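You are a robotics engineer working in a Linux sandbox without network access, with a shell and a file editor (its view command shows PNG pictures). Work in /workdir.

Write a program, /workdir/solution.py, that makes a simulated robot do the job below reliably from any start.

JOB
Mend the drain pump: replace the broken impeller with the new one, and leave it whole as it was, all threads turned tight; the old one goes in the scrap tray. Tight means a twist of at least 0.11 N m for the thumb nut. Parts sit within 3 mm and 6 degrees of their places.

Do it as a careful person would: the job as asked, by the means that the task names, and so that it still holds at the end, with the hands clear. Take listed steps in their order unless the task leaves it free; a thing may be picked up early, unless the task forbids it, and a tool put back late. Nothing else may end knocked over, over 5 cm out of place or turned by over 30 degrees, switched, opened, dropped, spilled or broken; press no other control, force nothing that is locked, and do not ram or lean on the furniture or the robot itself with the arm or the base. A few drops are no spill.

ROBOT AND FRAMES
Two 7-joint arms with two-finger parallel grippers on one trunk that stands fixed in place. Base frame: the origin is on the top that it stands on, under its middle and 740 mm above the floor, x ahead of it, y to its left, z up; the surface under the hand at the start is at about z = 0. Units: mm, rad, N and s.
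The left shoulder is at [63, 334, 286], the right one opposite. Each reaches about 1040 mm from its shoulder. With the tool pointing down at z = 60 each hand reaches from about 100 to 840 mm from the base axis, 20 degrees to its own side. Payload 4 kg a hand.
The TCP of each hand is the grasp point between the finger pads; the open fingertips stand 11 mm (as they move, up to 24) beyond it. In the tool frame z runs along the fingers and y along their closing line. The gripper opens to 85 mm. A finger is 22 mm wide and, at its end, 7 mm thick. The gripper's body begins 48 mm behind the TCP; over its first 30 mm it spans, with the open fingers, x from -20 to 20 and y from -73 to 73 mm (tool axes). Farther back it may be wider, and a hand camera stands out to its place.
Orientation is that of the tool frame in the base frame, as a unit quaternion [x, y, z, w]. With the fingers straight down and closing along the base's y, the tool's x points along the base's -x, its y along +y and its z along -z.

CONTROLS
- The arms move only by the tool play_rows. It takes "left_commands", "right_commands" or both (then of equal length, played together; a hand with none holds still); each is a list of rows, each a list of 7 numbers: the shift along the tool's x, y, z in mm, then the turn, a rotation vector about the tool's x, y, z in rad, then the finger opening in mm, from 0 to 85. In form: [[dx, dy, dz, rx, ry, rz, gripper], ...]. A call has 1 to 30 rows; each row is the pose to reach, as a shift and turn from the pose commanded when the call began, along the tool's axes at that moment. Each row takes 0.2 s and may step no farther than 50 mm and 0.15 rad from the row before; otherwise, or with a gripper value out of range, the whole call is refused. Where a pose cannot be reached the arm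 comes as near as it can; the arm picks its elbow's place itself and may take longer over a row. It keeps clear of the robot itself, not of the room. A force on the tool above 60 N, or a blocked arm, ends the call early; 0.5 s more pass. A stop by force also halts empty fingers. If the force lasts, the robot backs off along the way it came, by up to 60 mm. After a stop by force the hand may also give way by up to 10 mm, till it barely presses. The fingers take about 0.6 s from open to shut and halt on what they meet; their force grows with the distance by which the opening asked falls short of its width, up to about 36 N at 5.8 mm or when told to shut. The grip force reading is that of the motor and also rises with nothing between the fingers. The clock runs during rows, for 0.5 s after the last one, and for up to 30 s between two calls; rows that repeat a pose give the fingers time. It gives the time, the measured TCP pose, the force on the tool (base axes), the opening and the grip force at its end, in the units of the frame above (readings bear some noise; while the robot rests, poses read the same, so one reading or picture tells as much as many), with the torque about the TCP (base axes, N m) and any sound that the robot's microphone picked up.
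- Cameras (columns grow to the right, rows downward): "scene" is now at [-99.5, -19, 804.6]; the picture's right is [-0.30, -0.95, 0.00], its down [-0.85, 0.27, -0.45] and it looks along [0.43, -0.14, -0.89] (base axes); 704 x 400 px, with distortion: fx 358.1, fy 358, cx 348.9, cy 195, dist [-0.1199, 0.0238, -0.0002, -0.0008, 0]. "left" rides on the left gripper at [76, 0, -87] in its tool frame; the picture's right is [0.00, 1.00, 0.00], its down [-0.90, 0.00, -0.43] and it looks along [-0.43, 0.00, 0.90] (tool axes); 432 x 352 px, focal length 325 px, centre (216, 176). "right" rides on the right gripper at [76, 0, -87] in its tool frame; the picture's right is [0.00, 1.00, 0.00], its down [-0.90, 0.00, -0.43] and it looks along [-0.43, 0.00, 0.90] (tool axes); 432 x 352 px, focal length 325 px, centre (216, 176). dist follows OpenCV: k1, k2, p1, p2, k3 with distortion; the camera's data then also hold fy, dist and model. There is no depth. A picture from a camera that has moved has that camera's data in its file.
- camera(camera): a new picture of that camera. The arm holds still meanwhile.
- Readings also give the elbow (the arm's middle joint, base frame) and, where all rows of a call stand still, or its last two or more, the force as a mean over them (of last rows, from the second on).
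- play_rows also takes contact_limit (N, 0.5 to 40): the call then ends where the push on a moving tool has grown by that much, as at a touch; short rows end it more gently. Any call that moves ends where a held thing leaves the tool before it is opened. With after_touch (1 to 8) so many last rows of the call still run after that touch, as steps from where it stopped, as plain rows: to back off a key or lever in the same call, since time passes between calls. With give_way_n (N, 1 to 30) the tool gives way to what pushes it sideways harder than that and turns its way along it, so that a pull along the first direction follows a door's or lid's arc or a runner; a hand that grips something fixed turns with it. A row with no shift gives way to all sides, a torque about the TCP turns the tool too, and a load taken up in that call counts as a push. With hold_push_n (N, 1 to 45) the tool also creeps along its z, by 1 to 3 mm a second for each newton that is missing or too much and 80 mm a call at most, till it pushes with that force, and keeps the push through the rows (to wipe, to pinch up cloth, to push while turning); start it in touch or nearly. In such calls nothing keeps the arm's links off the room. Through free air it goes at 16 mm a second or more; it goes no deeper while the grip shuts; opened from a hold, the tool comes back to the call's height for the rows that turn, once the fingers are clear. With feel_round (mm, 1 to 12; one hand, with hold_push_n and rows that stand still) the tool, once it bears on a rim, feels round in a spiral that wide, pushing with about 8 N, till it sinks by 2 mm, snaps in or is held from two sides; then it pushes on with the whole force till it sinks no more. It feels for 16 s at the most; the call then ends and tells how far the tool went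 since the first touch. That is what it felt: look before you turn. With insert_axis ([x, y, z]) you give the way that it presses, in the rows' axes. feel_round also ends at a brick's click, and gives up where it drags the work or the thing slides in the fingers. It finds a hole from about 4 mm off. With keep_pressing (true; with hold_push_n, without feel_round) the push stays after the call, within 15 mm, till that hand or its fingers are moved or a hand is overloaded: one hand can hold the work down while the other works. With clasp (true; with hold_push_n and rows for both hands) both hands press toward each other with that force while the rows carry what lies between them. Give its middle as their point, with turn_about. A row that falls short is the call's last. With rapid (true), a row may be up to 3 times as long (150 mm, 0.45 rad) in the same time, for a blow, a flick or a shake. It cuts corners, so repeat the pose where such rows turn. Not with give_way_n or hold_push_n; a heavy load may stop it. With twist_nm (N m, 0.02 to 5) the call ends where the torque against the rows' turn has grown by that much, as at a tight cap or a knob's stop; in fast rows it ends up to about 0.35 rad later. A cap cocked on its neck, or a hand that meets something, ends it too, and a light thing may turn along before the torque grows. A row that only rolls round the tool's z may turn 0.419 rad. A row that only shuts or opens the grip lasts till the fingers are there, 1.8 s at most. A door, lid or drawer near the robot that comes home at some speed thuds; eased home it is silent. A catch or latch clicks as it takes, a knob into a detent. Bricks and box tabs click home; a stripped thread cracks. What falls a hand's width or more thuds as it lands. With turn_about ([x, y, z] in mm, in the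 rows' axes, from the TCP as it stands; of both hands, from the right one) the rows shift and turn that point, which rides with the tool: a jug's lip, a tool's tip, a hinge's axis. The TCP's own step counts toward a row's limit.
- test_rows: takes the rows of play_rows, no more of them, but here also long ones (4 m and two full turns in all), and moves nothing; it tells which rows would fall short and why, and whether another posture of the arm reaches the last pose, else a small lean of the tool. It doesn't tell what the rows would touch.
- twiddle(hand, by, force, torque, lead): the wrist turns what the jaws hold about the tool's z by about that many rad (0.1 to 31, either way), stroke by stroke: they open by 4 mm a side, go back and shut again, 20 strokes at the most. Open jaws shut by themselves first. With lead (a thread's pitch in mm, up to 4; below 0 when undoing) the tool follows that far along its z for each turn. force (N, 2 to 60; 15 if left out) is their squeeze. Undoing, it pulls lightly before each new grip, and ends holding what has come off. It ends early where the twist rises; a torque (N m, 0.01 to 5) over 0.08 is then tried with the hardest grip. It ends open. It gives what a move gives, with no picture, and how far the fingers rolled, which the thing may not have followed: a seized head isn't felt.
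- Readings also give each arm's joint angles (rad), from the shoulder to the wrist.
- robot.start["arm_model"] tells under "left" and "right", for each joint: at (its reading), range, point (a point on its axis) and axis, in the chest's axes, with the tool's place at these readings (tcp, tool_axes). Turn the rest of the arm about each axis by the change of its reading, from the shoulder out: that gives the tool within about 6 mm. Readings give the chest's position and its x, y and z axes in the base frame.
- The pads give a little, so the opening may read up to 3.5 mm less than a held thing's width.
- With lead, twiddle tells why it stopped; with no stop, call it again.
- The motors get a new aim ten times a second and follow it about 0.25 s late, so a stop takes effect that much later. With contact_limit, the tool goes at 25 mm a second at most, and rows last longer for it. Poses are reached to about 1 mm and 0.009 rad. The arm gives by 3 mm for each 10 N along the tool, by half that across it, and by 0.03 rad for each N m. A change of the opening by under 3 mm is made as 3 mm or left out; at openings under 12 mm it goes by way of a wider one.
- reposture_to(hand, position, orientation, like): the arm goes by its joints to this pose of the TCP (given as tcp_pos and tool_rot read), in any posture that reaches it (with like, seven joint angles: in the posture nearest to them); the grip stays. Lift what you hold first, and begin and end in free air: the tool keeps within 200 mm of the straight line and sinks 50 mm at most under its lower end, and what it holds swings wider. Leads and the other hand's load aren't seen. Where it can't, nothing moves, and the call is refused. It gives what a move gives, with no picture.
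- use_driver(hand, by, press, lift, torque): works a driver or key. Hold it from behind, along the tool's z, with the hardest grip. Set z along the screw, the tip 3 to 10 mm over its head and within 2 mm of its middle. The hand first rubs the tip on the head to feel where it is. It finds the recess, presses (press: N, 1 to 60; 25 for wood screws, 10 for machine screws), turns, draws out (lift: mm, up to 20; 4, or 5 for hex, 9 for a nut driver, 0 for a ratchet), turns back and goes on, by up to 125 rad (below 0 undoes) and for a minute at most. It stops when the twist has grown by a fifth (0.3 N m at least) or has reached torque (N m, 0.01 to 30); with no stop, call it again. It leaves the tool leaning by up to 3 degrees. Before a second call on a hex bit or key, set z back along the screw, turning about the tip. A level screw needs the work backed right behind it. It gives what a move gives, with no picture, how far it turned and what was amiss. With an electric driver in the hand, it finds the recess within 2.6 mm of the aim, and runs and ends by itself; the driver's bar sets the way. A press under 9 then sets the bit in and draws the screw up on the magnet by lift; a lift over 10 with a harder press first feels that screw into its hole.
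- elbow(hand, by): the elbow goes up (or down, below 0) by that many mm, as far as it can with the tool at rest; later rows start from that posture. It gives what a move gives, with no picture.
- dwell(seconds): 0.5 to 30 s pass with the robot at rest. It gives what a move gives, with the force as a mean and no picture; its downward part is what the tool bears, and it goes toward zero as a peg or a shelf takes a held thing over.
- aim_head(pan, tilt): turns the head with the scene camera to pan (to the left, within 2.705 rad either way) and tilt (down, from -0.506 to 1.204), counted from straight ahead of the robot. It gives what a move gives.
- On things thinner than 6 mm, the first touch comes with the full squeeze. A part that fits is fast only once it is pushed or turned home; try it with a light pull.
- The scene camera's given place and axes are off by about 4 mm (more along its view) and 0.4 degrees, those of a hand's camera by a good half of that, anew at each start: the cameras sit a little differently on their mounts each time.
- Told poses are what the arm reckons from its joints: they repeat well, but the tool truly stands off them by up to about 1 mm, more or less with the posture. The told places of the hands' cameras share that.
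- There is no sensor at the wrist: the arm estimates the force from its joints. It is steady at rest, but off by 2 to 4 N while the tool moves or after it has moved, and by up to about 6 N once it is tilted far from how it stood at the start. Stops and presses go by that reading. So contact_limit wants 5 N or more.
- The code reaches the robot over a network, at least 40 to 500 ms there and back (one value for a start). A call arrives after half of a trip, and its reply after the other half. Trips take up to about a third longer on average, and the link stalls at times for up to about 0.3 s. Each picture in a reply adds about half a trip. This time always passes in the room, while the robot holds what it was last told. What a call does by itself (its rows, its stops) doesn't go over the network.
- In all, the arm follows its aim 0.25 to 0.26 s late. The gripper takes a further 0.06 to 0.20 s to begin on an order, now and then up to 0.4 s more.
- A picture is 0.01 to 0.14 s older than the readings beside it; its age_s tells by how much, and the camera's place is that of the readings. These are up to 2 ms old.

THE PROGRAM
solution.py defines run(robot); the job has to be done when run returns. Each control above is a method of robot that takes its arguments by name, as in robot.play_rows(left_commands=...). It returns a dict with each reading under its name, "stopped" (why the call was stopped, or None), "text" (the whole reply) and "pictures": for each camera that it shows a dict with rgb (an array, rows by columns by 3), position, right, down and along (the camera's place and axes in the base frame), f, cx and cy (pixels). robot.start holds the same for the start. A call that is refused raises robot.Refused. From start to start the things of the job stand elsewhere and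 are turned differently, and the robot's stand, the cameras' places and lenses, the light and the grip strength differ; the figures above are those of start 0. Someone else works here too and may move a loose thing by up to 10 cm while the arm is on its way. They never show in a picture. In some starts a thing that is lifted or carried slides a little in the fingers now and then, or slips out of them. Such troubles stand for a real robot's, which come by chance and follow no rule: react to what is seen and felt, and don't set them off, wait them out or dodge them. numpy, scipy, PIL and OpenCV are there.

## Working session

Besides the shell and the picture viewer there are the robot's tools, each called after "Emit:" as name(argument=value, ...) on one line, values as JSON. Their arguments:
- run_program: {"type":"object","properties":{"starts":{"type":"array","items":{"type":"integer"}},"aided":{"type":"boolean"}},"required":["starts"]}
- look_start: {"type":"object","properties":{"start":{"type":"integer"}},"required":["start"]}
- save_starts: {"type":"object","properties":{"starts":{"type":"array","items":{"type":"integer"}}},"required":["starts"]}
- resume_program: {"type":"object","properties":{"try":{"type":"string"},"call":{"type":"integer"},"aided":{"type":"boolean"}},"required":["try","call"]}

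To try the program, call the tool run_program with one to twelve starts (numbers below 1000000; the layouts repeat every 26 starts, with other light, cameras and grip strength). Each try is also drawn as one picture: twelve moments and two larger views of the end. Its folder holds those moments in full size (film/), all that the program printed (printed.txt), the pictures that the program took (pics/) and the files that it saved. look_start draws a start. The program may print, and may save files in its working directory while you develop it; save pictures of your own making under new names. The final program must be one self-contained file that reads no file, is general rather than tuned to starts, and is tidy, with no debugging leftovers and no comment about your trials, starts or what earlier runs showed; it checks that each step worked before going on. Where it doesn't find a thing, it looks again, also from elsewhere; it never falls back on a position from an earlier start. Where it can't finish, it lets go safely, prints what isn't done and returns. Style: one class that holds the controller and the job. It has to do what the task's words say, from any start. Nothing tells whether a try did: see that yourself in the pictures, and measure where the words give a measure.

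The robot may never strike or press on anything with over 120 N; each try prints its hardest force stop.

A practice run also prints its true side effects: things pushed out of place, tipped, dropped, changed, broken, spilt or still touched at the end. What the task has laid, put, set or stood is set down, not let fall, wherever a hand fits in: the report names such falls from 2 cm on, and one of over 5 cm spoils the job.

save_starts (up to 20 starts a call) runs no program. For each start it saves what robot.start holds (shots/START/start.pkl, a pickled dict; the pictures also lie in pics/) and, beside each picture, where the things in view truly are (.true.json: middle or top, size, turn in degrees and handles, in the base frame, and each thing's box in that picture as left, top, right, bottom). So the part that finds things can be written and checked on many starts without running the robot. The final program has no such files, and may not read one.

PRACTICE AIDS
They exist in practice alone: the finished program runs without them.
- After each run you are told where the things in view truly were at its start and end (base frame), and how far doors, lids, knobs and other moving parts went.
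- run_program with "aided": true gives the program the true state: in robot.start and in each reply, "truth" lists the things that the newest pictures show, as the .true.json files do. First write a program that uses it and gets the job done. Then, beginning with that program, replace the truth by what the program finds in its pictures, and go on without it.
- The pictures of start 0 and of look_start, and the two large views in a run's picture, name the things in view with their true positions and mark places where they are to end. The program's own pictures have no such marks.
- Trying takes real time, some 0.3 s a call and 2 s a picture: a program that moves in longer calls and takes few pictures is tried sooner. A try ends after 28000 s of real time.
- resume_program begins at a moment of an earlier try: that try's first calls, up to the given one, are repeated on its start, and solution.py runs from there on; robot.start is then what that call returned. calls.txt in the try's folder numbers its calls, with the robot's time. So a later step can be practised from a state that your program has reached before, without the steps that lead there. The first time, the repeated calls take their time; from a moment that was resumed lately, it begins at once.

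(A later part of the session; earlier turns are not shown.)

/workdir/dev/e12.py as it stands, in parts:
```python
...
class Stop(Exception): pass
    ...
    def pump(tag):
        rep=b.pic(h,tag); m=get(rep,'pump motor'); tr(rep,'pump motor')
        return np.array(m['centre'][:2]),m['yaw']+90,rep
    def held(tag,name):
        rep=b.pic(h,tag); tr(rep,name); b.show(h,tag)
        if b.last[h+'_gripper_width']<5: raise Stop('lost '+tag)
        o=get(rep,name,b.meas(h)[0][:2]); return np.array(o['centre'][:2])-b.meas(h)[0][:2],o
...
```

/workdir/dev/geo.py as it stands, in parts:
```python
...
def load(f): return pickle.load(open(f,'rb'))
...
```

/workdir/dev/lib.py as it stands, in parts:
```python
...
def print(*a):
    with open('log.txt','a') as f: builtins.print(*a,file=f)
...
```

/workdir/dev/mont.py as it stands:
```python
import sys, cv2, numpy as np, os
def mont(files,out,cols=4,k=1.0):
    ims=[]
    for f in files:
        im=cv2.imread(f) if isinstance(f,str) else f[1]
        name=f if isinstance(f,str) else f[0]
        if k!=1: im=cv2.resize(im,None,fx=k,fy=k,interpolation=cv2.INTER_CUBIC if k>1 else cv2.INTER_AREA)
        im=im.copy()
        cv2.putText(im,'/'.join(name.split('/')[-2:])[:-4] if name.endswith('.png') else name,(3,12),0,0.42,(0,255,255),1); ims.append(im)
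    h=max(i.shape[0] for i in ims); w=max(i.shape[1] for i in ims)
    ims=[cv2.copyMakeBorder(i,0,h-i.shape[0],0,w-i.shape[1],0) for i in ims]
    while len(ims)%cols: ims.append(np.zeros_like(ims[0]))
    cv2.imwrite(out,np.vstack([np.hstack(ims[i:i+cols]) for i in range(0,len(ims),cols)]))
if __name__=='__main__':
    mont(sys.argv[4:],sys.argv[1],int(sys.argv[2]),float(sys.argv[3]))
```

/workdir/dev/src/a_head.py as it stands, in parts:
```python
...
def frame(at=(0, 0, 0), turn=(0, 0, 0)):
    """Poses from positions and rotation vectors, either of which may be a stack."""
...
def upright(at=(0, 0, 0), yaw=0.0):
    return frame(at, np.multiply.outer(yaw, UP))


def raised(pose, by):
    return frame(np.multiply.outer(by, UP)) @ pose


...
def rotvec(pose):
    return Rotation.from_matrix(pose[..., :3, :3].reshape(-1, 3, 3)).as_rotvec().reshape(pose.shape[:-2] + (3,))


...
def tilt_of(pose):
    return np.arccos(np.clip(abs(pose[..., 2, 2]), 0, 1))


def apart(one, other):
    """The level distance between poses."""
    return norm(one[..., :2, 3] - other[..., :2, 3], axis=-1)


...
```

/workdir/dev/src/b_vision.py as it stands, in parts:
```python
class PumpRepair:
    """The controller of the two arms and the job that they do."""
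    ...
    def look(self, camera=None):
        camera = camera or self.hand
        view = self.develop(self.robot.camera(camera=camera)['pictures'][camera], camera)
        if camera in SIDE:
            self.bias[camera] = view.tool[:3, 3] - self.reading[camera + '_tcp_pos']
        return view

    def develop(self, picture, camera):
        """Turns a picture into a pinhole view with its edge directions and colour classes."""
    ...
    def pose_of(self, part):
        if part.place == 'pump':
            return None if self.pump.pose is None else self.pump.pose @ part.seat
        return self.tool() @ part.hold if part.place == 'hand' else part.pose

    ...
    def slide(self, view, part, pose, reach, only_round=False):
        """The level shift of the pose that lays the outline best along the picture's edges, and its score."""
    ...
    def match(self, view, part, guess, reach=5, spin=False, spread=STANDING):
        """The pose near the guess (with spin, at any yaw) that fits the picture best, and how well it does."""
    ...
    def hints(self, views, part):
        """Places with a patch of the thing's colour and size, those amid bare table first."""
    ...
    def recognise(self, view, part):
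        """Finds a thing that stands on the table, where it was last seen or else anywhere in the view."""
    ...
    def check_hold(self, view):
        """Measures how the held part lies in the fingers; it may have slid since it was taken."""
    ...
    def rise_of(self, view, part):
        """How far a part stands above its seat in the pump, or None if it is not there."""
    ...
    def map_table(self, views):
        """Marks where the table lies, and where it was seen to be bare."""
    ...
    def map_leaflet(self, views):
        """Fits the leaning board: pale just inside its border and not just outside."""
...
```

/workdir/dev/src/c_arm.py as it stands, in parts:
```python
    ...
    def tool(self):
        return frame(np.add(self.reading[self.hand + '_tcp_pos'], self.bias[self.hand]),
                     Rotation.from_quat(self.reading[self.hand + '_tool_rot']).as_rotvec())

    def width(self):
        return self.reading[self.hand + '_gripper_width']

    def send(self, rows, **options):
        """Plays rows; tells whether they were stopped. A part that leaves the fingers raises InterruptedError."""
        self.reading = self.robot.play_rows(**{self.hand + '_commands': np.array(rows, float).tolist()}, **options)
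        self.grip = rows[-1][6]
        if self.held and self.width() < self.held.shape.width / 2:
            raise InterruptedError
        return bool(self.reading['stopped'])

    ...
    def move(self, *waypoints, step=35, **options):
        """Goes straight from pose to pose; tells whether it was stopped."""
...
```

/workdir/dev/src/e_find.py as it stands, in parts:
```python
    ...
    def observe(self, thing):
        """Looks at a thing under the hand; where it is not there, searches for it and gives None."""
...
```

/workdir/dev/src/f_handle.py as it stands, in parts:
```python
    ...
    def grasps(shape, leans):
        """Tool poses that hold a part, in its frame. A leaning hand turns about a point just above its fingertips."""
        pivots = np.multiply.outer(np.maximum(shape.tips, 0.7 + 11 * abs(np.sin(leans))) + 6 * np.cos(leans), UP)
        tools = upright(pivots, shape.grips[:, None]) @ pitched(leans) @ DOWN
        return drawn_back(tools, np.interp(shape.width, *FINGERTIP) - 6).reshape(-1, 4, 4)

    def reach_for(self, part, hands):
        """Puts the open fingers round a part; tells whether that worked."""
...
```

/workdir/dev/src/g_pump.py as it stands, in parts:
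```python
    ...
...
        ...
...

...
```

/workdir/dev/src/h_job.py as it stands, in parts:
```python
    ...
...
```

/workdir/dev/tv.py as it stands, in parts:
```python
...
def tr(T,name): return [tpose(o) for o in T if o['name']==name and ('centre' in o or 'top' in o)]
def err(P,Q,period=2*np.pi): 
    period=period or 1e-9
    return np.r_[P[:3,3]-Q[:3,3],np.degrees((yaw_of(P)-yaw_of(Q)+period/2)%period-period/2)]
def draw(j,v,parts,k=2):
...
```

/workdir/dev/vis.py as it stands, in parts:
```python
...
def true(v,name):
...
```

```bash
        """Rows that roll the tool from one angle to another and advance it evenly along its axis."""
        shares = np.linspace(0, 1, int(abs(end - start) / 0.41) + 2)[1:]
        return [[0, 0, share * sink, 0, 0, start + share * (end - start), opening] for share in shares]

    def spin(self, angle):
        """Turns the nut between the open fingers (clockwise above 0) stroke by stroke, following its thread."""
        way = np.sign(angle)
        back, forth = self.free_rolls()[::int(way)]
        if abs(forth - back) < 0.3:
            raise RuntimeError('there is no room to turn a thumb nut')
        stroke = angle / np.ceil(angle / (forth - back))
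        for _ in range(round(angle / stroke)):
            end, sink = back + stroke, stroke * PITCH / TURN
            if self.send(self.roll(0, back, NUT.opening - 3) + [[0, 0, 0, 0, 0, back, SHUT]]
                         + self.roll(back, end, SHUT, sink) + [[0, 0, sink, 0, 0, end, NUT.opening - 3]]):
                return
            back = -stroke
        self.send(self.roll(0, -stroke / 2, NUT.opening - 3))

    def wiggle(self, angle, sink, swings):
        """Twists the held impeller to and fro on its shaft while the hand sinks or rises."""
        for first in range(0, swings, 2):
            turns = angle * np.sin(np.linspace(0, TURN, 13)[1:])
            if self.send([[0, 0, sink * (k + 1) / 6 / swings, 0, 0, turn, SHUT] for k, turn in enumerate(turns)]):
                return

    def remove(self, part):
        """Takes a part off the pump."""
        if not self.reach_for(part, [self.main]):
            return
        if part.shape is NUT:
            self.spin(-TURN * (THREAD_START - part.seat[2, 3] + 1.3) / PITCH)
            self.recognise(self.look(), self.pump)
        seated, before = self.tool(), self.pump.pose
        if not self.take(part):
            return
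        if part.shape is NUT:
            part.hold = inv(seated) @ upright(seated[:3, 3] - self.grasps(NUT, LEANS[:1])[0, :3, 3] * UP)
        if part.shape is IMPELLER:
            self.wiggle(0.55, part.seat[2, 3] - SHAFT_TOP - 3, 12)
        clear = raised(seated, STUD_TOP + 8 - self.pose_of(part)[2, 3] + self.tool()[2, 3] - seated[2, 3])
        for push in (7, 9):
            if not self.move(clear, step=4, contact_limit=push):
                break
        if self.tool()[2, 3] > clear[2, 3] - 3 and self.recognise(self.look(), self.pump) and apart(before, self.pump.pose) < 6:
            self.move(raised(self.tool(), 22))
        else:
            self.lower(seated, (8,))
            self.put(part, 'pump')

    def install(self, part):
        """Sets the held part over its studs or shaft and lowers it home."""
        shape = part.shape
        if self.hand != self.main or tilt_of(part.hold) > 0.06:
            self.lay(part)
            return
        rest = THREAD_START if shape is NUT else part.seat[2, 3]
        yaws = np.arange(0, TURN - 0.01, shape.period) if shape.period else YAWS
        seats = upright((*part.seat[:2, 3], rest), yaws)
        goals = self.pump.pose @ seats @ inv(part.hold)
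        toward = carry(inv(self.pump.pose), self.polar_camera(goals)) - seats[0, :3, 3]
        costs = 0.06 * toward[:, :2] @ part.seat[:2, 3] / 50
        goal = self.go_over(goals, 138 - rest, shape.opening, self.pump, costs)
        if goal is None:
            self.lay(part)
            return
        seat = seats[abs(goals - goal).sum((1, 2)).argmin()]

        def over(height):
            return raised(self.pump.pose @ seat @ inv(part.hold), height - rest)

        if not self.observe(self.pump) or apart(over(138), self.tool()) > 10 or tilt_of(part.hold) > 0.06:
            return
        for _ in range(4):
            self.move(over(shape.entry + 8), step=8, contact_limit=8)
            if not self.observe(self.pump):
                return
            self.move(over(shape.entry + 5), over(shape.entry + 2), step=3)
            gap = self.lower(over(rest), (6,))
            if gap < shape.entry - rest - 2.5:
                break
        else:
            self.move(over(138))
            return
        for push in (8, 10, 12):
            if gap > 1.2 and shape is not NUT:
                self.move(raised(self.tool(), 2))
                gap = self.lower(raised(self.tool(), rest - self.pose_of(part)[2, 3]), (push,))
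        if shape is IMPELLER:
            if gap > 1.2:
                self.wiggle(0.3, gap + 2, 2 * int(gap / 3 + 1))
            self.lower(raised(self.tool(), rest - self.pose_of(part)[2, 3]), (16,))
        if shape is NUT:
            self.held, part.place = None, 'pump'
            self.send([[0, 0, 0, 0, 0, 0, NUT.opening - 3]])
            self.spin(TURN * (THREAD_START - part.seat[2, 3] - 0.3) / PITCH)
        self.put(part, 'pump')

    def tighten(self, nut):
        """Turns a nut until the torque is reached; gives how far it went."""
        for _ in range(5):
            if self.reach_for(nut, [self.main]):
                break
        else:
            raise RuntimeError(f'the {nut.name} cannot be gripped')
        turned = 0
        while turned < 3 * TURN:
            back, forth = self.free_rolls()
            self.send(self.roll(0, max(back, min(forth - 2, 0)), NUT.opening - 3))
            self.reading = self.robot.twiddle(hand=self.hand, by=min(forth - back, 2), force=20, torque=TIGHT, lead=PITCH)
            self.grip = NUT.opening
            turned += abs(self.reading['fingers rolled'])
            if 'torque' in (self.reading['stopped'] or ''):
                self.release(NUT.opening, STAND_OFF)
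                return turned
            if self.reading['stopped']:
                break
        self.release(NUT.opening, STAND_OFF)
        return np.inf

E
cat > h_job.py <<'E'
    # ------------------------------------------------------------------ the job

    def transfer(self, part, destination):
        """Gets a part to the table, the tray or the pump, one checked step at a time."""
        deliver = dict(table=self.lay, tray=self.discard, pump=self.install)[destination]
        for _ in range(24):
            if part.place == destination:
                return
            try:
                dict(pump=self.remove, table=self.pick, hand=deliver)[part.place](part)
            except InterruptedError:
                self.recover()
        raise RuntimeError(f'the {part.name} did not get to the {destination}')

    def refit(self, part):
        """Puts a part into the pump, and again if it is not seen to sit on its seat."""
        for _ in range(3):
            self.transfer(part, 'pump')
            rise = self.inspect(part)
            if rise is None:
                part.place, part.pose = 'table', self.standing(self.pump.pose @ part.seat)
                self.find(part)
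            elif abs(rise) < 2.5 or (part.shape is NUT and rise < 7):
                return
            else:
                self.transfer(part, 'table')
        raise RuntimeError(f'the {part.name} does not go onto its seat')

    def tighten_nuts(self):
        """Tightens the nuts in turn until all three, one after the other, were found tight."""
        tight = 0
        for nut in 4 * self.nuts[::-1]:
            turned = self.tighten(nut)
            tight = tight + 1 if turned < 0.8 else int(turned < np.inf)
            if tight == len(self.nuts):
                return
        raise RuntimeError('the thumb nuts do not get tight')

    def withdraw(self):
        """Sets down what is still held and lifts the hand clear."""
        if self.held:
            try:
                self.transfer(self.held, 'table')
            except RuntimeError:
                if self.held:
                    self.lower(raised(self.tool(), -self.pose_of(self.held)[2, 3]), (6,))
                    self.release(OPEN, STAND_OFF)
        if self.hand:
            self.move(raised(self.tool(), max(0, 220 - self.tool()[2, 3])), contact_limit=15)

    def run(self):
        steps = [('surveying the table', self.get_ready)]
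        steps += [(f'taking off the {part.name}', self.transfer, part, 'table')
                  for part in (*self.nuts, self.cover, self.chamber)]
        steps += [('putting the broken impeller in the scrap tray', self.transfer, self.old, 'tray')]
        steps += [(f'fitting the {part.name}', self.refit, part)
                  for part in (self.new, self.chamber, self.cover, *self.nuts[::-1])]
        steps += [('tightening the thumb nuts', self.tighten_nuts)]
        for done, (_, action, *arguments) in enumerate(steps):
            try:
                action(*arguments)
            except (RuntimeError, self.robot.Refused) as trouble:
                print(f'Stopped: {trouble}. Not done:', '; '.join(step[0] for step in steps[done:]) + '.')
                break
        else:
            print('The pump is mended.')
        self.withdraw()


def run(robot):
    PumpRepair(robot).run()
E
python - <<'E'
s=open('/workdir/dev/src/a_head.py').read()
s=s.replace("SIDE = {'left': 1, 'right': -1}\n","SIDE = {'left': 1, 'right': -1}\nOTHER = {'left': 'right', 'right': 'left'}\n")
s=s.replace("OPEN, SHUT = 85, 0\n","OPEN, SHUT = 85, 0\nSTAND_OFF = 55\nTIGHT = 0.17\n")
open('/workdir/dev/src/a_head.py','w').write(s)
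s=open('/workdir/dev/src/g_pump.py').read()
s=s.replace('''        toward = carry(inv(self.pump.pose), self.polar_camera(goals)) - seats[0, :3, 3]
        costs = 0.06 * toward[:, :2] @ part.seat[:2, 3] / 50
''','''        costs = 0.05 * apart(goals @ CAMERA, self.pump.pose)
''')
open('/workdir/dev/src/g_pump.py','w').write(s)
E
cd ..; cat src/[a-h]_*.py | wc; python -c "import tv"
```

```text
   1136    7095   60289
```

```bash
cd /workdir/dev/src; python - <<'E'
def rep(f,a,b):
    s=open(f).read(); assert a in s,(f,a); open(f,'w').write(s.replace(a,b))
rep('g_pump.py',"part.hold = inv(seated) @ upright(seated[:3, 3] - self.grasps(NUT, LEANS[:1])[0, :3, 3] * UP)","part.hold = inv(seated) @ upright((*seated[:2, 3], THREAD_START))")
rep('g_pump.py',"""            if not self.observe(self.pump):
                return
            self.move(over(shape.entry + 5)""","""            if not self.recognise(view := self.look(), self.pump) or apart(over(rest), self.tool()) > 6:
                break
            self.check_hold(view)
            self.move(over(shape.entry + 5)""")
rep('g_pump.py',"""        for _ in range(4):
            self.move(over(shape.entry + 8)""","""        gap = np.inf
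        for _ in range(4):
            self.move(over(shape.entry + 8)""")
rep('g_pump.py',"""                break
        else:
            self.move(over(138))
            return
""","""                break
        if gap >= shape.entry - rest - 2.5:
            self.move(raised(self.tool(), 138 - self.pose_of(part)[2, 3]))
            return
""")
rep('c_arm.py',"""        if self.held and self.width() < self.held.shape.width / 2:
            raise InterruptedError
        return bool(self.reading['stopped'])""","""        stopped = self.reading['stopped'] or ''
        if self.held and ('left the tool' in stopped or self.width() < self.held.shape.width / 2):
            raise InterruptedError
        return bool(stopped)""")
rep('h_job.py',"""            elif abs(rise) < 2.5 or (part.shape is NUT and rise < 7):
                return
            else:""","""            elif rise < 2.5:
                return
            elif part.shape is NUT and rise < 7.5:
                if self.reach_for(part, [self.main]):
                    self.spin(TURN * (rise - 1) / PITCH)
                    self.put(part, 'pump')
            else:""")
rep('h_job.py',"for _ in range(3):\n            self.transfer(part, 'pump')","for _ in range(4):\n            self.transfer(part, 'pump')")
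E
cd ..; cat > t1.py <<'E'
from tv import *
ims=[]
for s in range(26):
    st=pickle.load(open(f'/workdir/shots/{s}/start.pkl','rb')); T=json.load(open(f'/workdir/shots/{s}/pics/000_scene.true.json'))['things']
    j=PumpRepair(Record(start=st)); t=time.time()
    v=j.develop(st['pictures']['scene'],'scene'); vs=[v]
    j.map_table(vs); line=f'{s:2d} '
    ok=j.recognise(v,j.pump); Q=tr(T,'pump chamber')
    line+='pump '+(str(err(j.pump.pose,Q[0])[[0,1,3]].round())+' %.2f'%j.slide(v,j.pump,j.pump.pose,0)[1] if ok else '--')
    for p,n in((j.new,'new impeller'),(j.tray,'scrap tray')):
        H=j.hints(vs,p); Q=tr(T,n)
        line+='| %s %s '%(n[:4],[int(apart(h,Q[0])) if Q else -1 for h in H])
    if ok:
        j.map_leaflet(vs); Q=tr(T,'leaflet')
        if len(j.fixtures)>4 and Q: line+='| leaf '+str(err(j.fixtures[-1][0],Q[0])[[0,1,3]].round())
        elif len(j.fixtures)>4: line+='| leaf at '+str(j.fixtures[-1][0][:2,3])
    print(line,'%.1fs'%(time.time()-t),flush=True)
E
python t1.py
```

```text
 0 pump [-3.  6. -0.] 0.59| new  [8, 161, 132, 226, 483, 360] | scra [18, 61] | leaf [ 2.  3. -2.] 11.3s
 1 pump [-9. -7.  0.] 0.52| new  [12, 115, 101, 299, 144, 168] | scra [4, 78] | leaf [-12.  -7.   0.] 2.3s
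 2 pump [-1. -2. -0.] 0.48| new  [3, 285, 490, 247, 130, 307] | scra [9, 70] | leaf [ 4. -4. -0.] 11.6s
 3 pump [ 4. -7. -0.] 0.62| new  [5, 134, 435, 338, 545, 79] | scra [5, 78] | leaf [  5. -11.  -0.] 7.9s
 4 pump [-2. -2.  0.] 0.58| new  [3, 729, 132, 162, 237, 251] | scra [6, 73] | leaf [-0.  1.  0.] 5.9s
 5 pump [ 0. -9.  0.] 0.55| new  [10, 452, 732, 349, 262, 466] | scra [17, 69] | leaf [ -0. -10.  -1.] 7.8s
 6 pump [ 1. -0. -0.] 0.48| new  [0, 197, 366, 180, 683, 290] | scra [13, 66] | leaf [ 6. -1. -0.] 7.7s
 7 pump [ 2. -4. -0.] 0.59| new  [7, 138, 491, 413, 236, 151] | scra [5] | leaf [ 0. -8.  1.] 5.9s
 8 pump [-4. -5. -0.] 0.56| new  [5, 89, 379, 331, 201, 311] | scra [34] | leaf [-2. -3. -0.] 9.5s
 9 pump [ 0. -1.  0.] 0.55| new  [1, 124, 235, 185, 648, 79] | scra [11, 68] | leaf [ 5. -1. -1.] 7.8s
10 pump [-3.  2.  0.] 0.50| new  [2, 163, 175, 138, 447, 297] | scra [49] | leaf [2. 5. 1.] 9.7s
11 pump [-7. -5. -1.] 0.62| new  [8, 236, 391, 65, 147, 497] | scra [1, 79] | leaf [-9. -4. -1.] 4.1s
12 pump [-1.  2.  0.] 0.50| new  [2, 372, 522, 262, 188, 296] | scra [12] | leaf [-1.  0. -1.] 10.9s
13 pump [ 3.  0. -0.] 0.59| new  [4, 266, 158, 155, 473, 258] | scra [12, 68] | leaf at [-191.31 -204.52] 7.4s
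14 pump [ 5. -0.  0.] 0.52| new  [3, 121, 160, 303, 147, 385] | scra [24] | leaf [5. 1. 0.] 5.7s
15 pump [-4. -5. -0.] 0.60| new  [7, 157, 266, 619, 166, 153] | scra [6, 73] | leaf [-2. -5. -1.] 7.4s
16 pump [5. 6. 0.] 0.54| new  [4, 165, 81, 257, 465, 137] | scra [16] | leaf [10.  5. -2.] 6.0s
17 pump [ 4. -9.  0.] 0.54| new  [8, 78, 85, 277, 139, 162] | scra [] | leaf [ 9. -8.  1.] 6.0s
18 pump [-6.  1.  0.] 0.54| new  [6, 75, 318, 469, 542, 149] | scra [15, 66] | leaf [-3.  3.  0.] 5.7s
19 pump [-2. -1. -0.] 0.46| new  [7, 661, 883, 866, 122, 410] | scra [8] | leaf [ 5. -4. -0.] 11.4s
20 pump [-4. -2.  0.] 0.53| new  [5, 265, 234, 667, 657, 141] | scra [9, 70] | leaf at [-185.29  191.07] 11.2s
21 pump [ 2. -7.  0.] 0.58| new  [6, 79, 161, 254, 103, 275] | scra [7, 73] | leaf [ 6. -5.  1.] 5.9s
22 pump [ 5. -1.  0.] 0.54| new  [3, 396, 243, 133, 107, 163] | scra [11, 68] | leaf [10.  2.  0.] 7.6s
23 pump [ 2.  0. -0.] 0.50| new  [1, 261, 376, 234, 463, 601] | scra [11, 68] | leaf [ 2.  1. -1.] 6.0s
24 pump [7. 3. 0.] 0.57| new  [5, 214, 86, 86, 369, 456] | scra [17, 61] | leaf [10.  5.  0.] 7.7s
25 pump [ 2.  2. -0.] 0.50| new  [2, 167, 301, 188, 414, 204] | scra [12, 66] | leaf [ 7.  6. -0.] 6.0s
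```

```bash
cd /workdir/dev; ls ../runs/012_start7/*.pkl ../runs/015_start7/*.pkl ../runs/017_start7/*.pkl ../runs/010_start33/*.pkl | sed 's/.*runs.//' | tr '\n' ' '; cat > t3.py <<'E'
from tv import *
st=pickle.load(open('/workdir/shots/7/start.pkl','rb'))
def load(f): return pickle.load(open(f'/workdir/runs/{f}.pkl','rb'))
def job(w,off=()):
    j=PumpRepair(Record(start=dict(st,right_gripper_width=w))); j.hand='right'
    for n in off:
        for p in j.things:
            if p.name.startswith(n): p.place='table'
    return j
# calibration
for run,names in (('010_start7',['nonuts0','nonuts1','nonuts2']),('010_start33',['nonuts0','nonuts1','nonuts2'])):
    j=job(85,['thumb']); vs=[];ps=[]
    for n in names:
        d=load(f'{run}/{n}'); v=j.develop(d,'right'); j.pump.pose=None; t=time.time(); ok=j.recognise(v,j.pump); Q=tr(d['truth'],'pump motor')[0]
        print(run,n,ok,ok and err(j.pump.pose,Q),ok and j.match(v,j.pump,j.pump.pose,1)[1],'%.1f'%(time.time()-t)); vs.append(v); ps.append(j.pump.pose)
    vs[0].doubt=np.array([2,2,4,.004,.004,.004]); P,L=j.fit(vs,j.pump,j.pump.pose,STANDING,ps); print(' cal',err(P,Q),L[:3,3],rotvec(L))
    if run=='010_start7': LENS=L
NM={'nut':('thumb nut',lambda j:j.nuts[0]),'cover':('inlet cover',lambda j:j.cover),'ch':('pump chamber',lambda j:j.chamber),'old':('broken impeller',lambda j:j.old),'new':('new impeller',lambda j:j.new),'tray':('scrap tray',lambda j:j.tray)}
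ALL=['thumb','inlet','pump ch','broken']
ims=[]
print('-- on table')
for f,k,w in [('010_start7/laid0','nut',36),('010_start7/laid2','nut',36),('010_start7/cover_laid','cover',60),('010_start7/ch_laid','ch',70),('012_start7/new_pre','new',54),('017_start7/pre_pump ','ch',66),('017_start7/pre_inlet','cover',44),('017_start7/pre_thumb','nut',36),('010_start7/open0','tray',85),('017_start7/ch_over','new',54),('010_start7/open2','nut',85),('010_start7/open2','cover',85)]:
    j=job(w,ALL); j.lens['right']=LENS; d=load(f); v=j.develop(d,'right'); p=NM[k][1](j); t=time.time(); ok=j.recognise(v,p); Q=tr(d['truth'],NM[k][0])
    if ok:
        q=min(Q,key=lambda q:apart(q,p.pose)); print(f,k,err(p.pose,q,p.shape.period),'%.2f'%j.slide(v,p,p.pose,0)[1],'%.1fs'%(time.time()-t),[round(j.match(v,p,h,6+p.shape.core/2,spin=True)[1],2) for h in j.hints([v],p)])
    else: print(f,k,'--',[(round(j.match(v,p,h,6+p.shape.core/2,spin=True)[1],2),int(min(apart(h,q) for q in Q))) for h in j.hints([v],p)])
    ims.append((f,draw(j,v,[(p,p.pose)] if ok else [],1)))
mont(ims,'m0.png',4)
print('-- held'); ims=[]
for f,k,w,off in [('017_start7/new_over','old',40,ALL),('017_start7/new_over2','old',40,ALL),('017_start7/ch_over','ch',54,ALL[:3]),('017_start7/ch_over2','ch',54,ALL[:3]),('017_start7/cv_over','cover',30,ALL[:2]),('017_start7/cv_over2','cover',30,ALL[:2]),('017_start7/nut0_over','nut',21,ALL[:1]),('017_start7/nut0_over2','nut',21,ALL[:1]),('010_start7/held0','nut',21,ALL[:1]),('010_start7/cover_held','cover',30,ALL[:2]),('010_start7/ch_held','ch',54,ALL[:3]),('012_start7/new_held','new',40,ALL)]:
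    j=job(w,off); j.lens['right']=LENS; d=load(f); v=j.develop(d,'right'); p=NM[k][1](j); j.tool=lambda: v.tool
    q=min(tr(d['truth'],NM[k][0]),key=lambda q:apart(q,v.tool)); p.place='hand'; j.held=p; p.hold=inv(v.tool)@frame((1,-1,0))@q; t=time.time()
    Q=tr(d['truth'],'pump motor'); j.pump.pose=frame((2,2,0))@Q[0] if Q else None
    j.check_hold(v); ok=bool(Q) and j.recognise(v,j.pump)
    P=j.pose_of(p); fr=j.match(v,p,P,2,spread=FREE)
    print(f,err(P,q,p.shape.period),'%.2f'%j.slide(v,p,P,0)[1],'free',err(fr[0],q,p.shape.period),'%.2f %.1f'%(fr[1],np.degrees(tilt_of(fr[0]))),'pump',ok and err(j.pump.pose,Q[0]),ok and round(j.slide(v,j.pump,j.pump.pose,0)[1],2),'%.1fs'%(time.time()-t))
    ims.append((f,draw(j,v,[(p,P)]+[(j.pump,j.pump.pose)]*ok,1)))
mont(ims,'m1.png',4)
print('-- seats')
for f,k,w,off in [('017_start7/new_on','old',54,ALL[:3]),('017_start7/ch_on','ch',70,ALL[:2]),('017_start7/cv_on','cover',60,ALL[:1]),('017_start7/done0','nut',34,['thumb nut 2','thumb nut 3']),('010_start7/before0','nut',85,[]),('010_start7/nonuts0','nut',85,['thumb nut 2','thumb nut 3']),('010_start7/nocover0','cover',85,ALL[:1]),('010_start7/open0','ch',85,ALL[:2]),('017_start7/bare0','old',40,ALL[:3])]:
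    j=job(w,off); j.lens['right']=LENS; d=load(f); v=j.develop(d,'right'); p=NM[k][1](j); t=time.time()
    j.pump.pose=tr(d['truth'],'pump motor')[0]; ok=j.recognise(v,j.pump); print(f,ok,'%.2f'%j.slide(v,j.pump,j.pump.pose,0)[1],j.rise_of(v,p),'%.1fs'%(time.time()-t))
E
python t3.py
```

```text
010_start33/before0.pkl 010_start33/before1.pkl 010_start33/before2.pkl 010_start33/ch_grip.pkl 010_start33/ch_held.pkl 010_start33/ch_held2.pkl 010_start33/ch_laid.pkl 010_start33/ch_pre.pkl 010_start33/cover_grip.pkl 010_start33/cover_held.pkl 010_start33/cover_held2.pkl 010_start33/cover_laid.pkl 010_start33/cover_pre.pkl 010_start33/held0.pkl 010_start33/held0b.pkl 010_start33/held1.pkl 010_start33/held1b.pkl 010_start33/held2.pkl 010_start33/held2b.pkl 010_start33/laid0.pkl 010_start33/laid1.pkl 010_start33/laid2.pkl 010_start33/nocover0.pkl 010_start33/nocover1.pkl 010_start33/nocover2.pkl 010_start33/nonuts0.pkl 010_start33/nonuts1.pkl 010_start33/nonuts2.pkl 010_start33/old_grip.pkl 010_start33/open0.pkl 010_start33/open1.pkl 010_start33/open2.pkl 010_start33/open3.pkl 010_start33/pull0.pkl 010_start33/pull1.pkl 012_start7/bare0.pkl 012_start7/bare1.pkl 012_start7/bare2.pkl 012_start7/h_over.pkl 012_start7/h_touch.pkl 012_start7/new_held.pkl 012_start7/new_pre.pkl 012_start7/old_grip.pkl 012_start7/old_held.pkl 012_start7/old_held2.pkl 012_start7/old_laid.pkl 012_start7/probe.pkl 012_start7/pull0.pkl 012_start7/pull1.pkl 012_start7/pull10.pkl 012_start7/pull11.pkl 012_start7/pull12.pkl 012_start7/pull2.pkl 012_start7/pull3.pkl 012_start7/pull4.pkl 012_start7/pull5.pkl 012_start7/pull6.pkl 012_start7/pull7.pkl 012_start7/pull8.pkl 012_start7/pull9.pkl 012_start7/two_hands.pkl 012_start7/two_scene.pkl 015_start7/bare0.pkl 015_start7/bare1.pkl 015_start7/bare2.pkl 015_start7/bare3.pkl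 015_start7/new_over.pkl 015_start7/old_grip.pkl 015_start7/old_held.pkl 015_start7/old_held2.pkl 015_start7/old_laid.pkl 015_start7/pull0.pkl 015_start7/pull1.pkl 015_start7/pull2.pkl 015_start7/pull3.pkl 015_start7/pull4.pkl 015_start7/pull5.pkl 017_start7/at_inlet.pkl 017_start7/at_pump .pkl 017_start7/at_thumb.pkl 017_start7/bare0.pkl 017_start7/bare1.pkl 017_start7/bare2.pkl 017_start7/ch_feel.pkl 017_start7/ch_on.pkl 017_start7/ch_over.pkl 017_start7/ch_over2.pkl 017_start7/ch_touch.pkl 017_start7/ch_touch2.pkl 017_start7/cv_feel.pkl 017_start7/cv_on.pkl 017_start7/cv_over.pkl 017_start7/cv_over2.pkl 017_start7/cv_touch.pkl 017_start7/cv_touch2.pkl 017_start7/done0.pkl 017_start7/done1.pkl 017_start7/new_on.pkl 017_start7/new_over.pkl 017_start7/new_over2.pkl 017_start7/new_pressed15.pkl 017_start7/new_pressed8.pkl 017_start7/new_touch.pkl 017_start7/nut0_over.pkl 017_start7/nut0_over2.pkl 017_start7/nut0_touch.pkl 017_start7/nut1_feel.pkl 017_start7/nut1_over.pkl 017_start7/nut1_over2.pkl 017_start7/nut1_touch.pkl 017_start7/nut1_touch2.pkl 017_start7/old_grip.pkl 017_start7/old_held.pkl 017_start7/on6.pkl 017_start7/on7.pkl 017_start7/pre_inlet.pkl 017_start7/pre_pump .pkl 017_start7/pre_thumb.pkl 017_start7/pull0.pkl 017_start7/pull1.pkl 017_start7/pull2.pkl 017_start7/pull3.pkl 017_start7/pull4.pkl 017_start7/pull5.pkl 017_start7/stud0.pkl 017_start7/stud1.pkl 017_start7/tw0_0.pkl 017_start7/tw0_1.pkl 017_start7/tw0_2.pkl 017_start7/tw0_3.pkl 017_start7/tw0_4.pkl 010_start7 nonuts0 True [-0.78  1.18  0.    0.26] 0.738475669996469 4.1
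010_start7 nonuts1 True [0.19 0.42 0.   0.17] 0.7283905572784103 3.7
010_start7 nonuts2 True [-0.31  0.39  0.    0.36] 0.7362313468947103 5.3
 cal [-0.17  1.02  0.    0.16] [-0.7  -0.67  1.33] [-0.  0.  0.]
010_start33 nonuts0 True [ 0.03 -1.21 -0.   -0.28] 0.7661046481744076 3.9
010_start33 nonuts1 True [-0.92  1.18 -0.   -0.37] 0.7683916153130578 2.3
010_start33 nonuts2 True [ 0.49  0.47 -0.   -0.28] 0.7736475941213345 3.8
 cal [-0.74 -0.2  -0.   -0.37] [-1.09 -0.03 -2.59] [-0.  0.  0.]
-- on table
010_start7/laid0 nut [ 0.14  0.6   0.   -0.  ] 0.50 0.1s [np.float64(0.5)]
010_start7/laid2 nut [ 0.05  0.28  0.   -0.  ] 0.50 0.1s [np.float64(0.5)]
010_start7/cover_laid cover [ 0.12  0.66 -0.   -0.13] 0.77 0.4s [np.float64(0.77)]
010_start7/ch_laid ch [ 0.56  0.57 -0.   -0.52] 0.61 1.0s [np.float64(0.61), np.float64(0.44)]
012_start7/new_pre new [-1.37  0.91 -0.   -0.35] 0.58 0.3s [np.float64(0.58), np.float64(0.27), np.float64(0.04), np.float64(0.06), np.float64(0.1)]
017_start7/pre_pump  ch [ 0.97  0.49 -0.    0.38] 0.63 0.9s [np.float64(0.63), np.float64(0.22)]
017_start7/pre_inlet cover [-0.08  0.52 -0.   -0.14] 0.77 0.5s [np.float64(0.77)]
017_start7/pre_thumb nut [ 0.13  1.19 -0.   -0.  ] 0.52 0.1s [np.float64(0.52), np.float64(0.51)]
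010_start7/open0 tray [ -7.46 -10.43  -0.   -89.7 ] 0.59 0.6s [np.float64(0.59)]
017_start7/ch_over new -- [(np.float64(0.2), 5), (np.float64(0.03), 289), (np.float64(0.01), 209), (np.float64(0.08), 258), (np.float64(0.03), 185)]
010_start7/open2 nut [ 0.23 -0.09 -0.   -0.  ] 0.59 0.1s [np.float64(0.59), np.float64(0.57)]
010_start7/open2 cover [  -0.23   -0.39    0.   -130.25] 0.58 0.8s [np.float64(0.12), np.float64(0.58)]
-- held
017_start7/new_over [-0.58  0.55 -0.   -0.37] 0.49 free [-0.85  0.51 -0.23 -0.14] 0.50 0.8 pump [ 0.07  0.22 -0.    0.05] 0.83 0.2s
017_start7/new_over2 [-0.18  0.33 -0.   -0.39] 0.50 free [-0.37  0.3  -0.12 -0.14] 0.51 0.9 pump [ 0.05 -0.15 -0.    0.02] 0.82 0.2s
017_start7/ch_over [-0.48  0.36  0.01  0.12] 0.69 free [-0.24  0.29  0.29  0.13] 0.69 0.6 pump [-0.03  0.03 -0.    0.01] 0.81 0.2s
017_start7/ch_over2 [-0.29  0.65  0.    0.1 ] 0.68 free [-0.17  0.59  0.11  0.1 ] 0.68 0.6 pump [-0.14  0.07 -0.    0.13] 0.83 0.2s
017_start7/cv_over [-0.84  0.58 -0.   -0.21] 0.73 free [-0.88  0.55  0.02 -0.2 ] 0.73 0.2 pump [-0.86  0.28  0.   -0.19] 0.67 0.2s
017_start7/cv_over2 [-1.09  0.88  0.01 -0.29] 0.70 free [-0.52  0.8   0.88 -0.23] 0.73 0.2 pump [-0.78  0.26  0.   -0.3 ] 0.7 0.2s
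017_start7/nut0_over [-0.72  0.81 -0.    0.  ] 0.51 free [-0.87  0.56 -0.78 -0.  ] 0.52 1.1 pump [-0.18  1.19  0.   -0.31] 0.67 0.2s
017_start7/nut0_over2 [-0.84  0.44 -0.   -0.  ] 0.51 free [-0.91  0.24 -0.74 -0.  ] 0.52 1.2 pump [-0.05  1.14  0.   -0.39] 0.69 0.2s
010_start7/held0 [-0.77  0.48 -0.    0.  ] 0.51 free [-0.82  0.81 -0.53  0.  ] 0.50 0.2 pump [-1.31 -0.09  0.   -0.36] 0.65 0.2s
010_start7/cover_held [-0.56  0.06 -0.    0.28] 0.73 free [-0.67  0.1  -0.18  0.25] 0.73 0.1 pump [-0.18  0.68 -0.    0.22] 0.71 0.2s
010_start7/ch_held [-0.21  0.7   0.01  0.23] 0.67 free [-0.01  0.62  0.22  0.28] 0.67 0.5 pump [-0.3   0.56  0.    0.11] 0.81 0.2s
012_start7/new_held [-0.65 -0.14 -0.    0.24] 0.50 free [-0.9   0.08 -0.57  0.28] 0.50 0.3 pump False False 0.8s
-- seats
017_start7/new_on True 0.70 0.6634404640082685 0.2s
017_start7/ch_on True 0.73 0.43438877915775237 0.2s
017_start7/cv_on True 0.73 -0.012287912994493846 0.3s
017_start7/done0 True 0.52 -2.5392298549374157 0.2s
010_start7/before0 True 0.74 -0.275704477547171 0.2s
010_start7/nonuts0 True 0.71 None 0.2s
010_start7/nocover0 True 0.44 None 3.9s
010_start7/open0 True 0.47 None 3.3s
017_start7/bare0 True 0.40 None 1.4s
```

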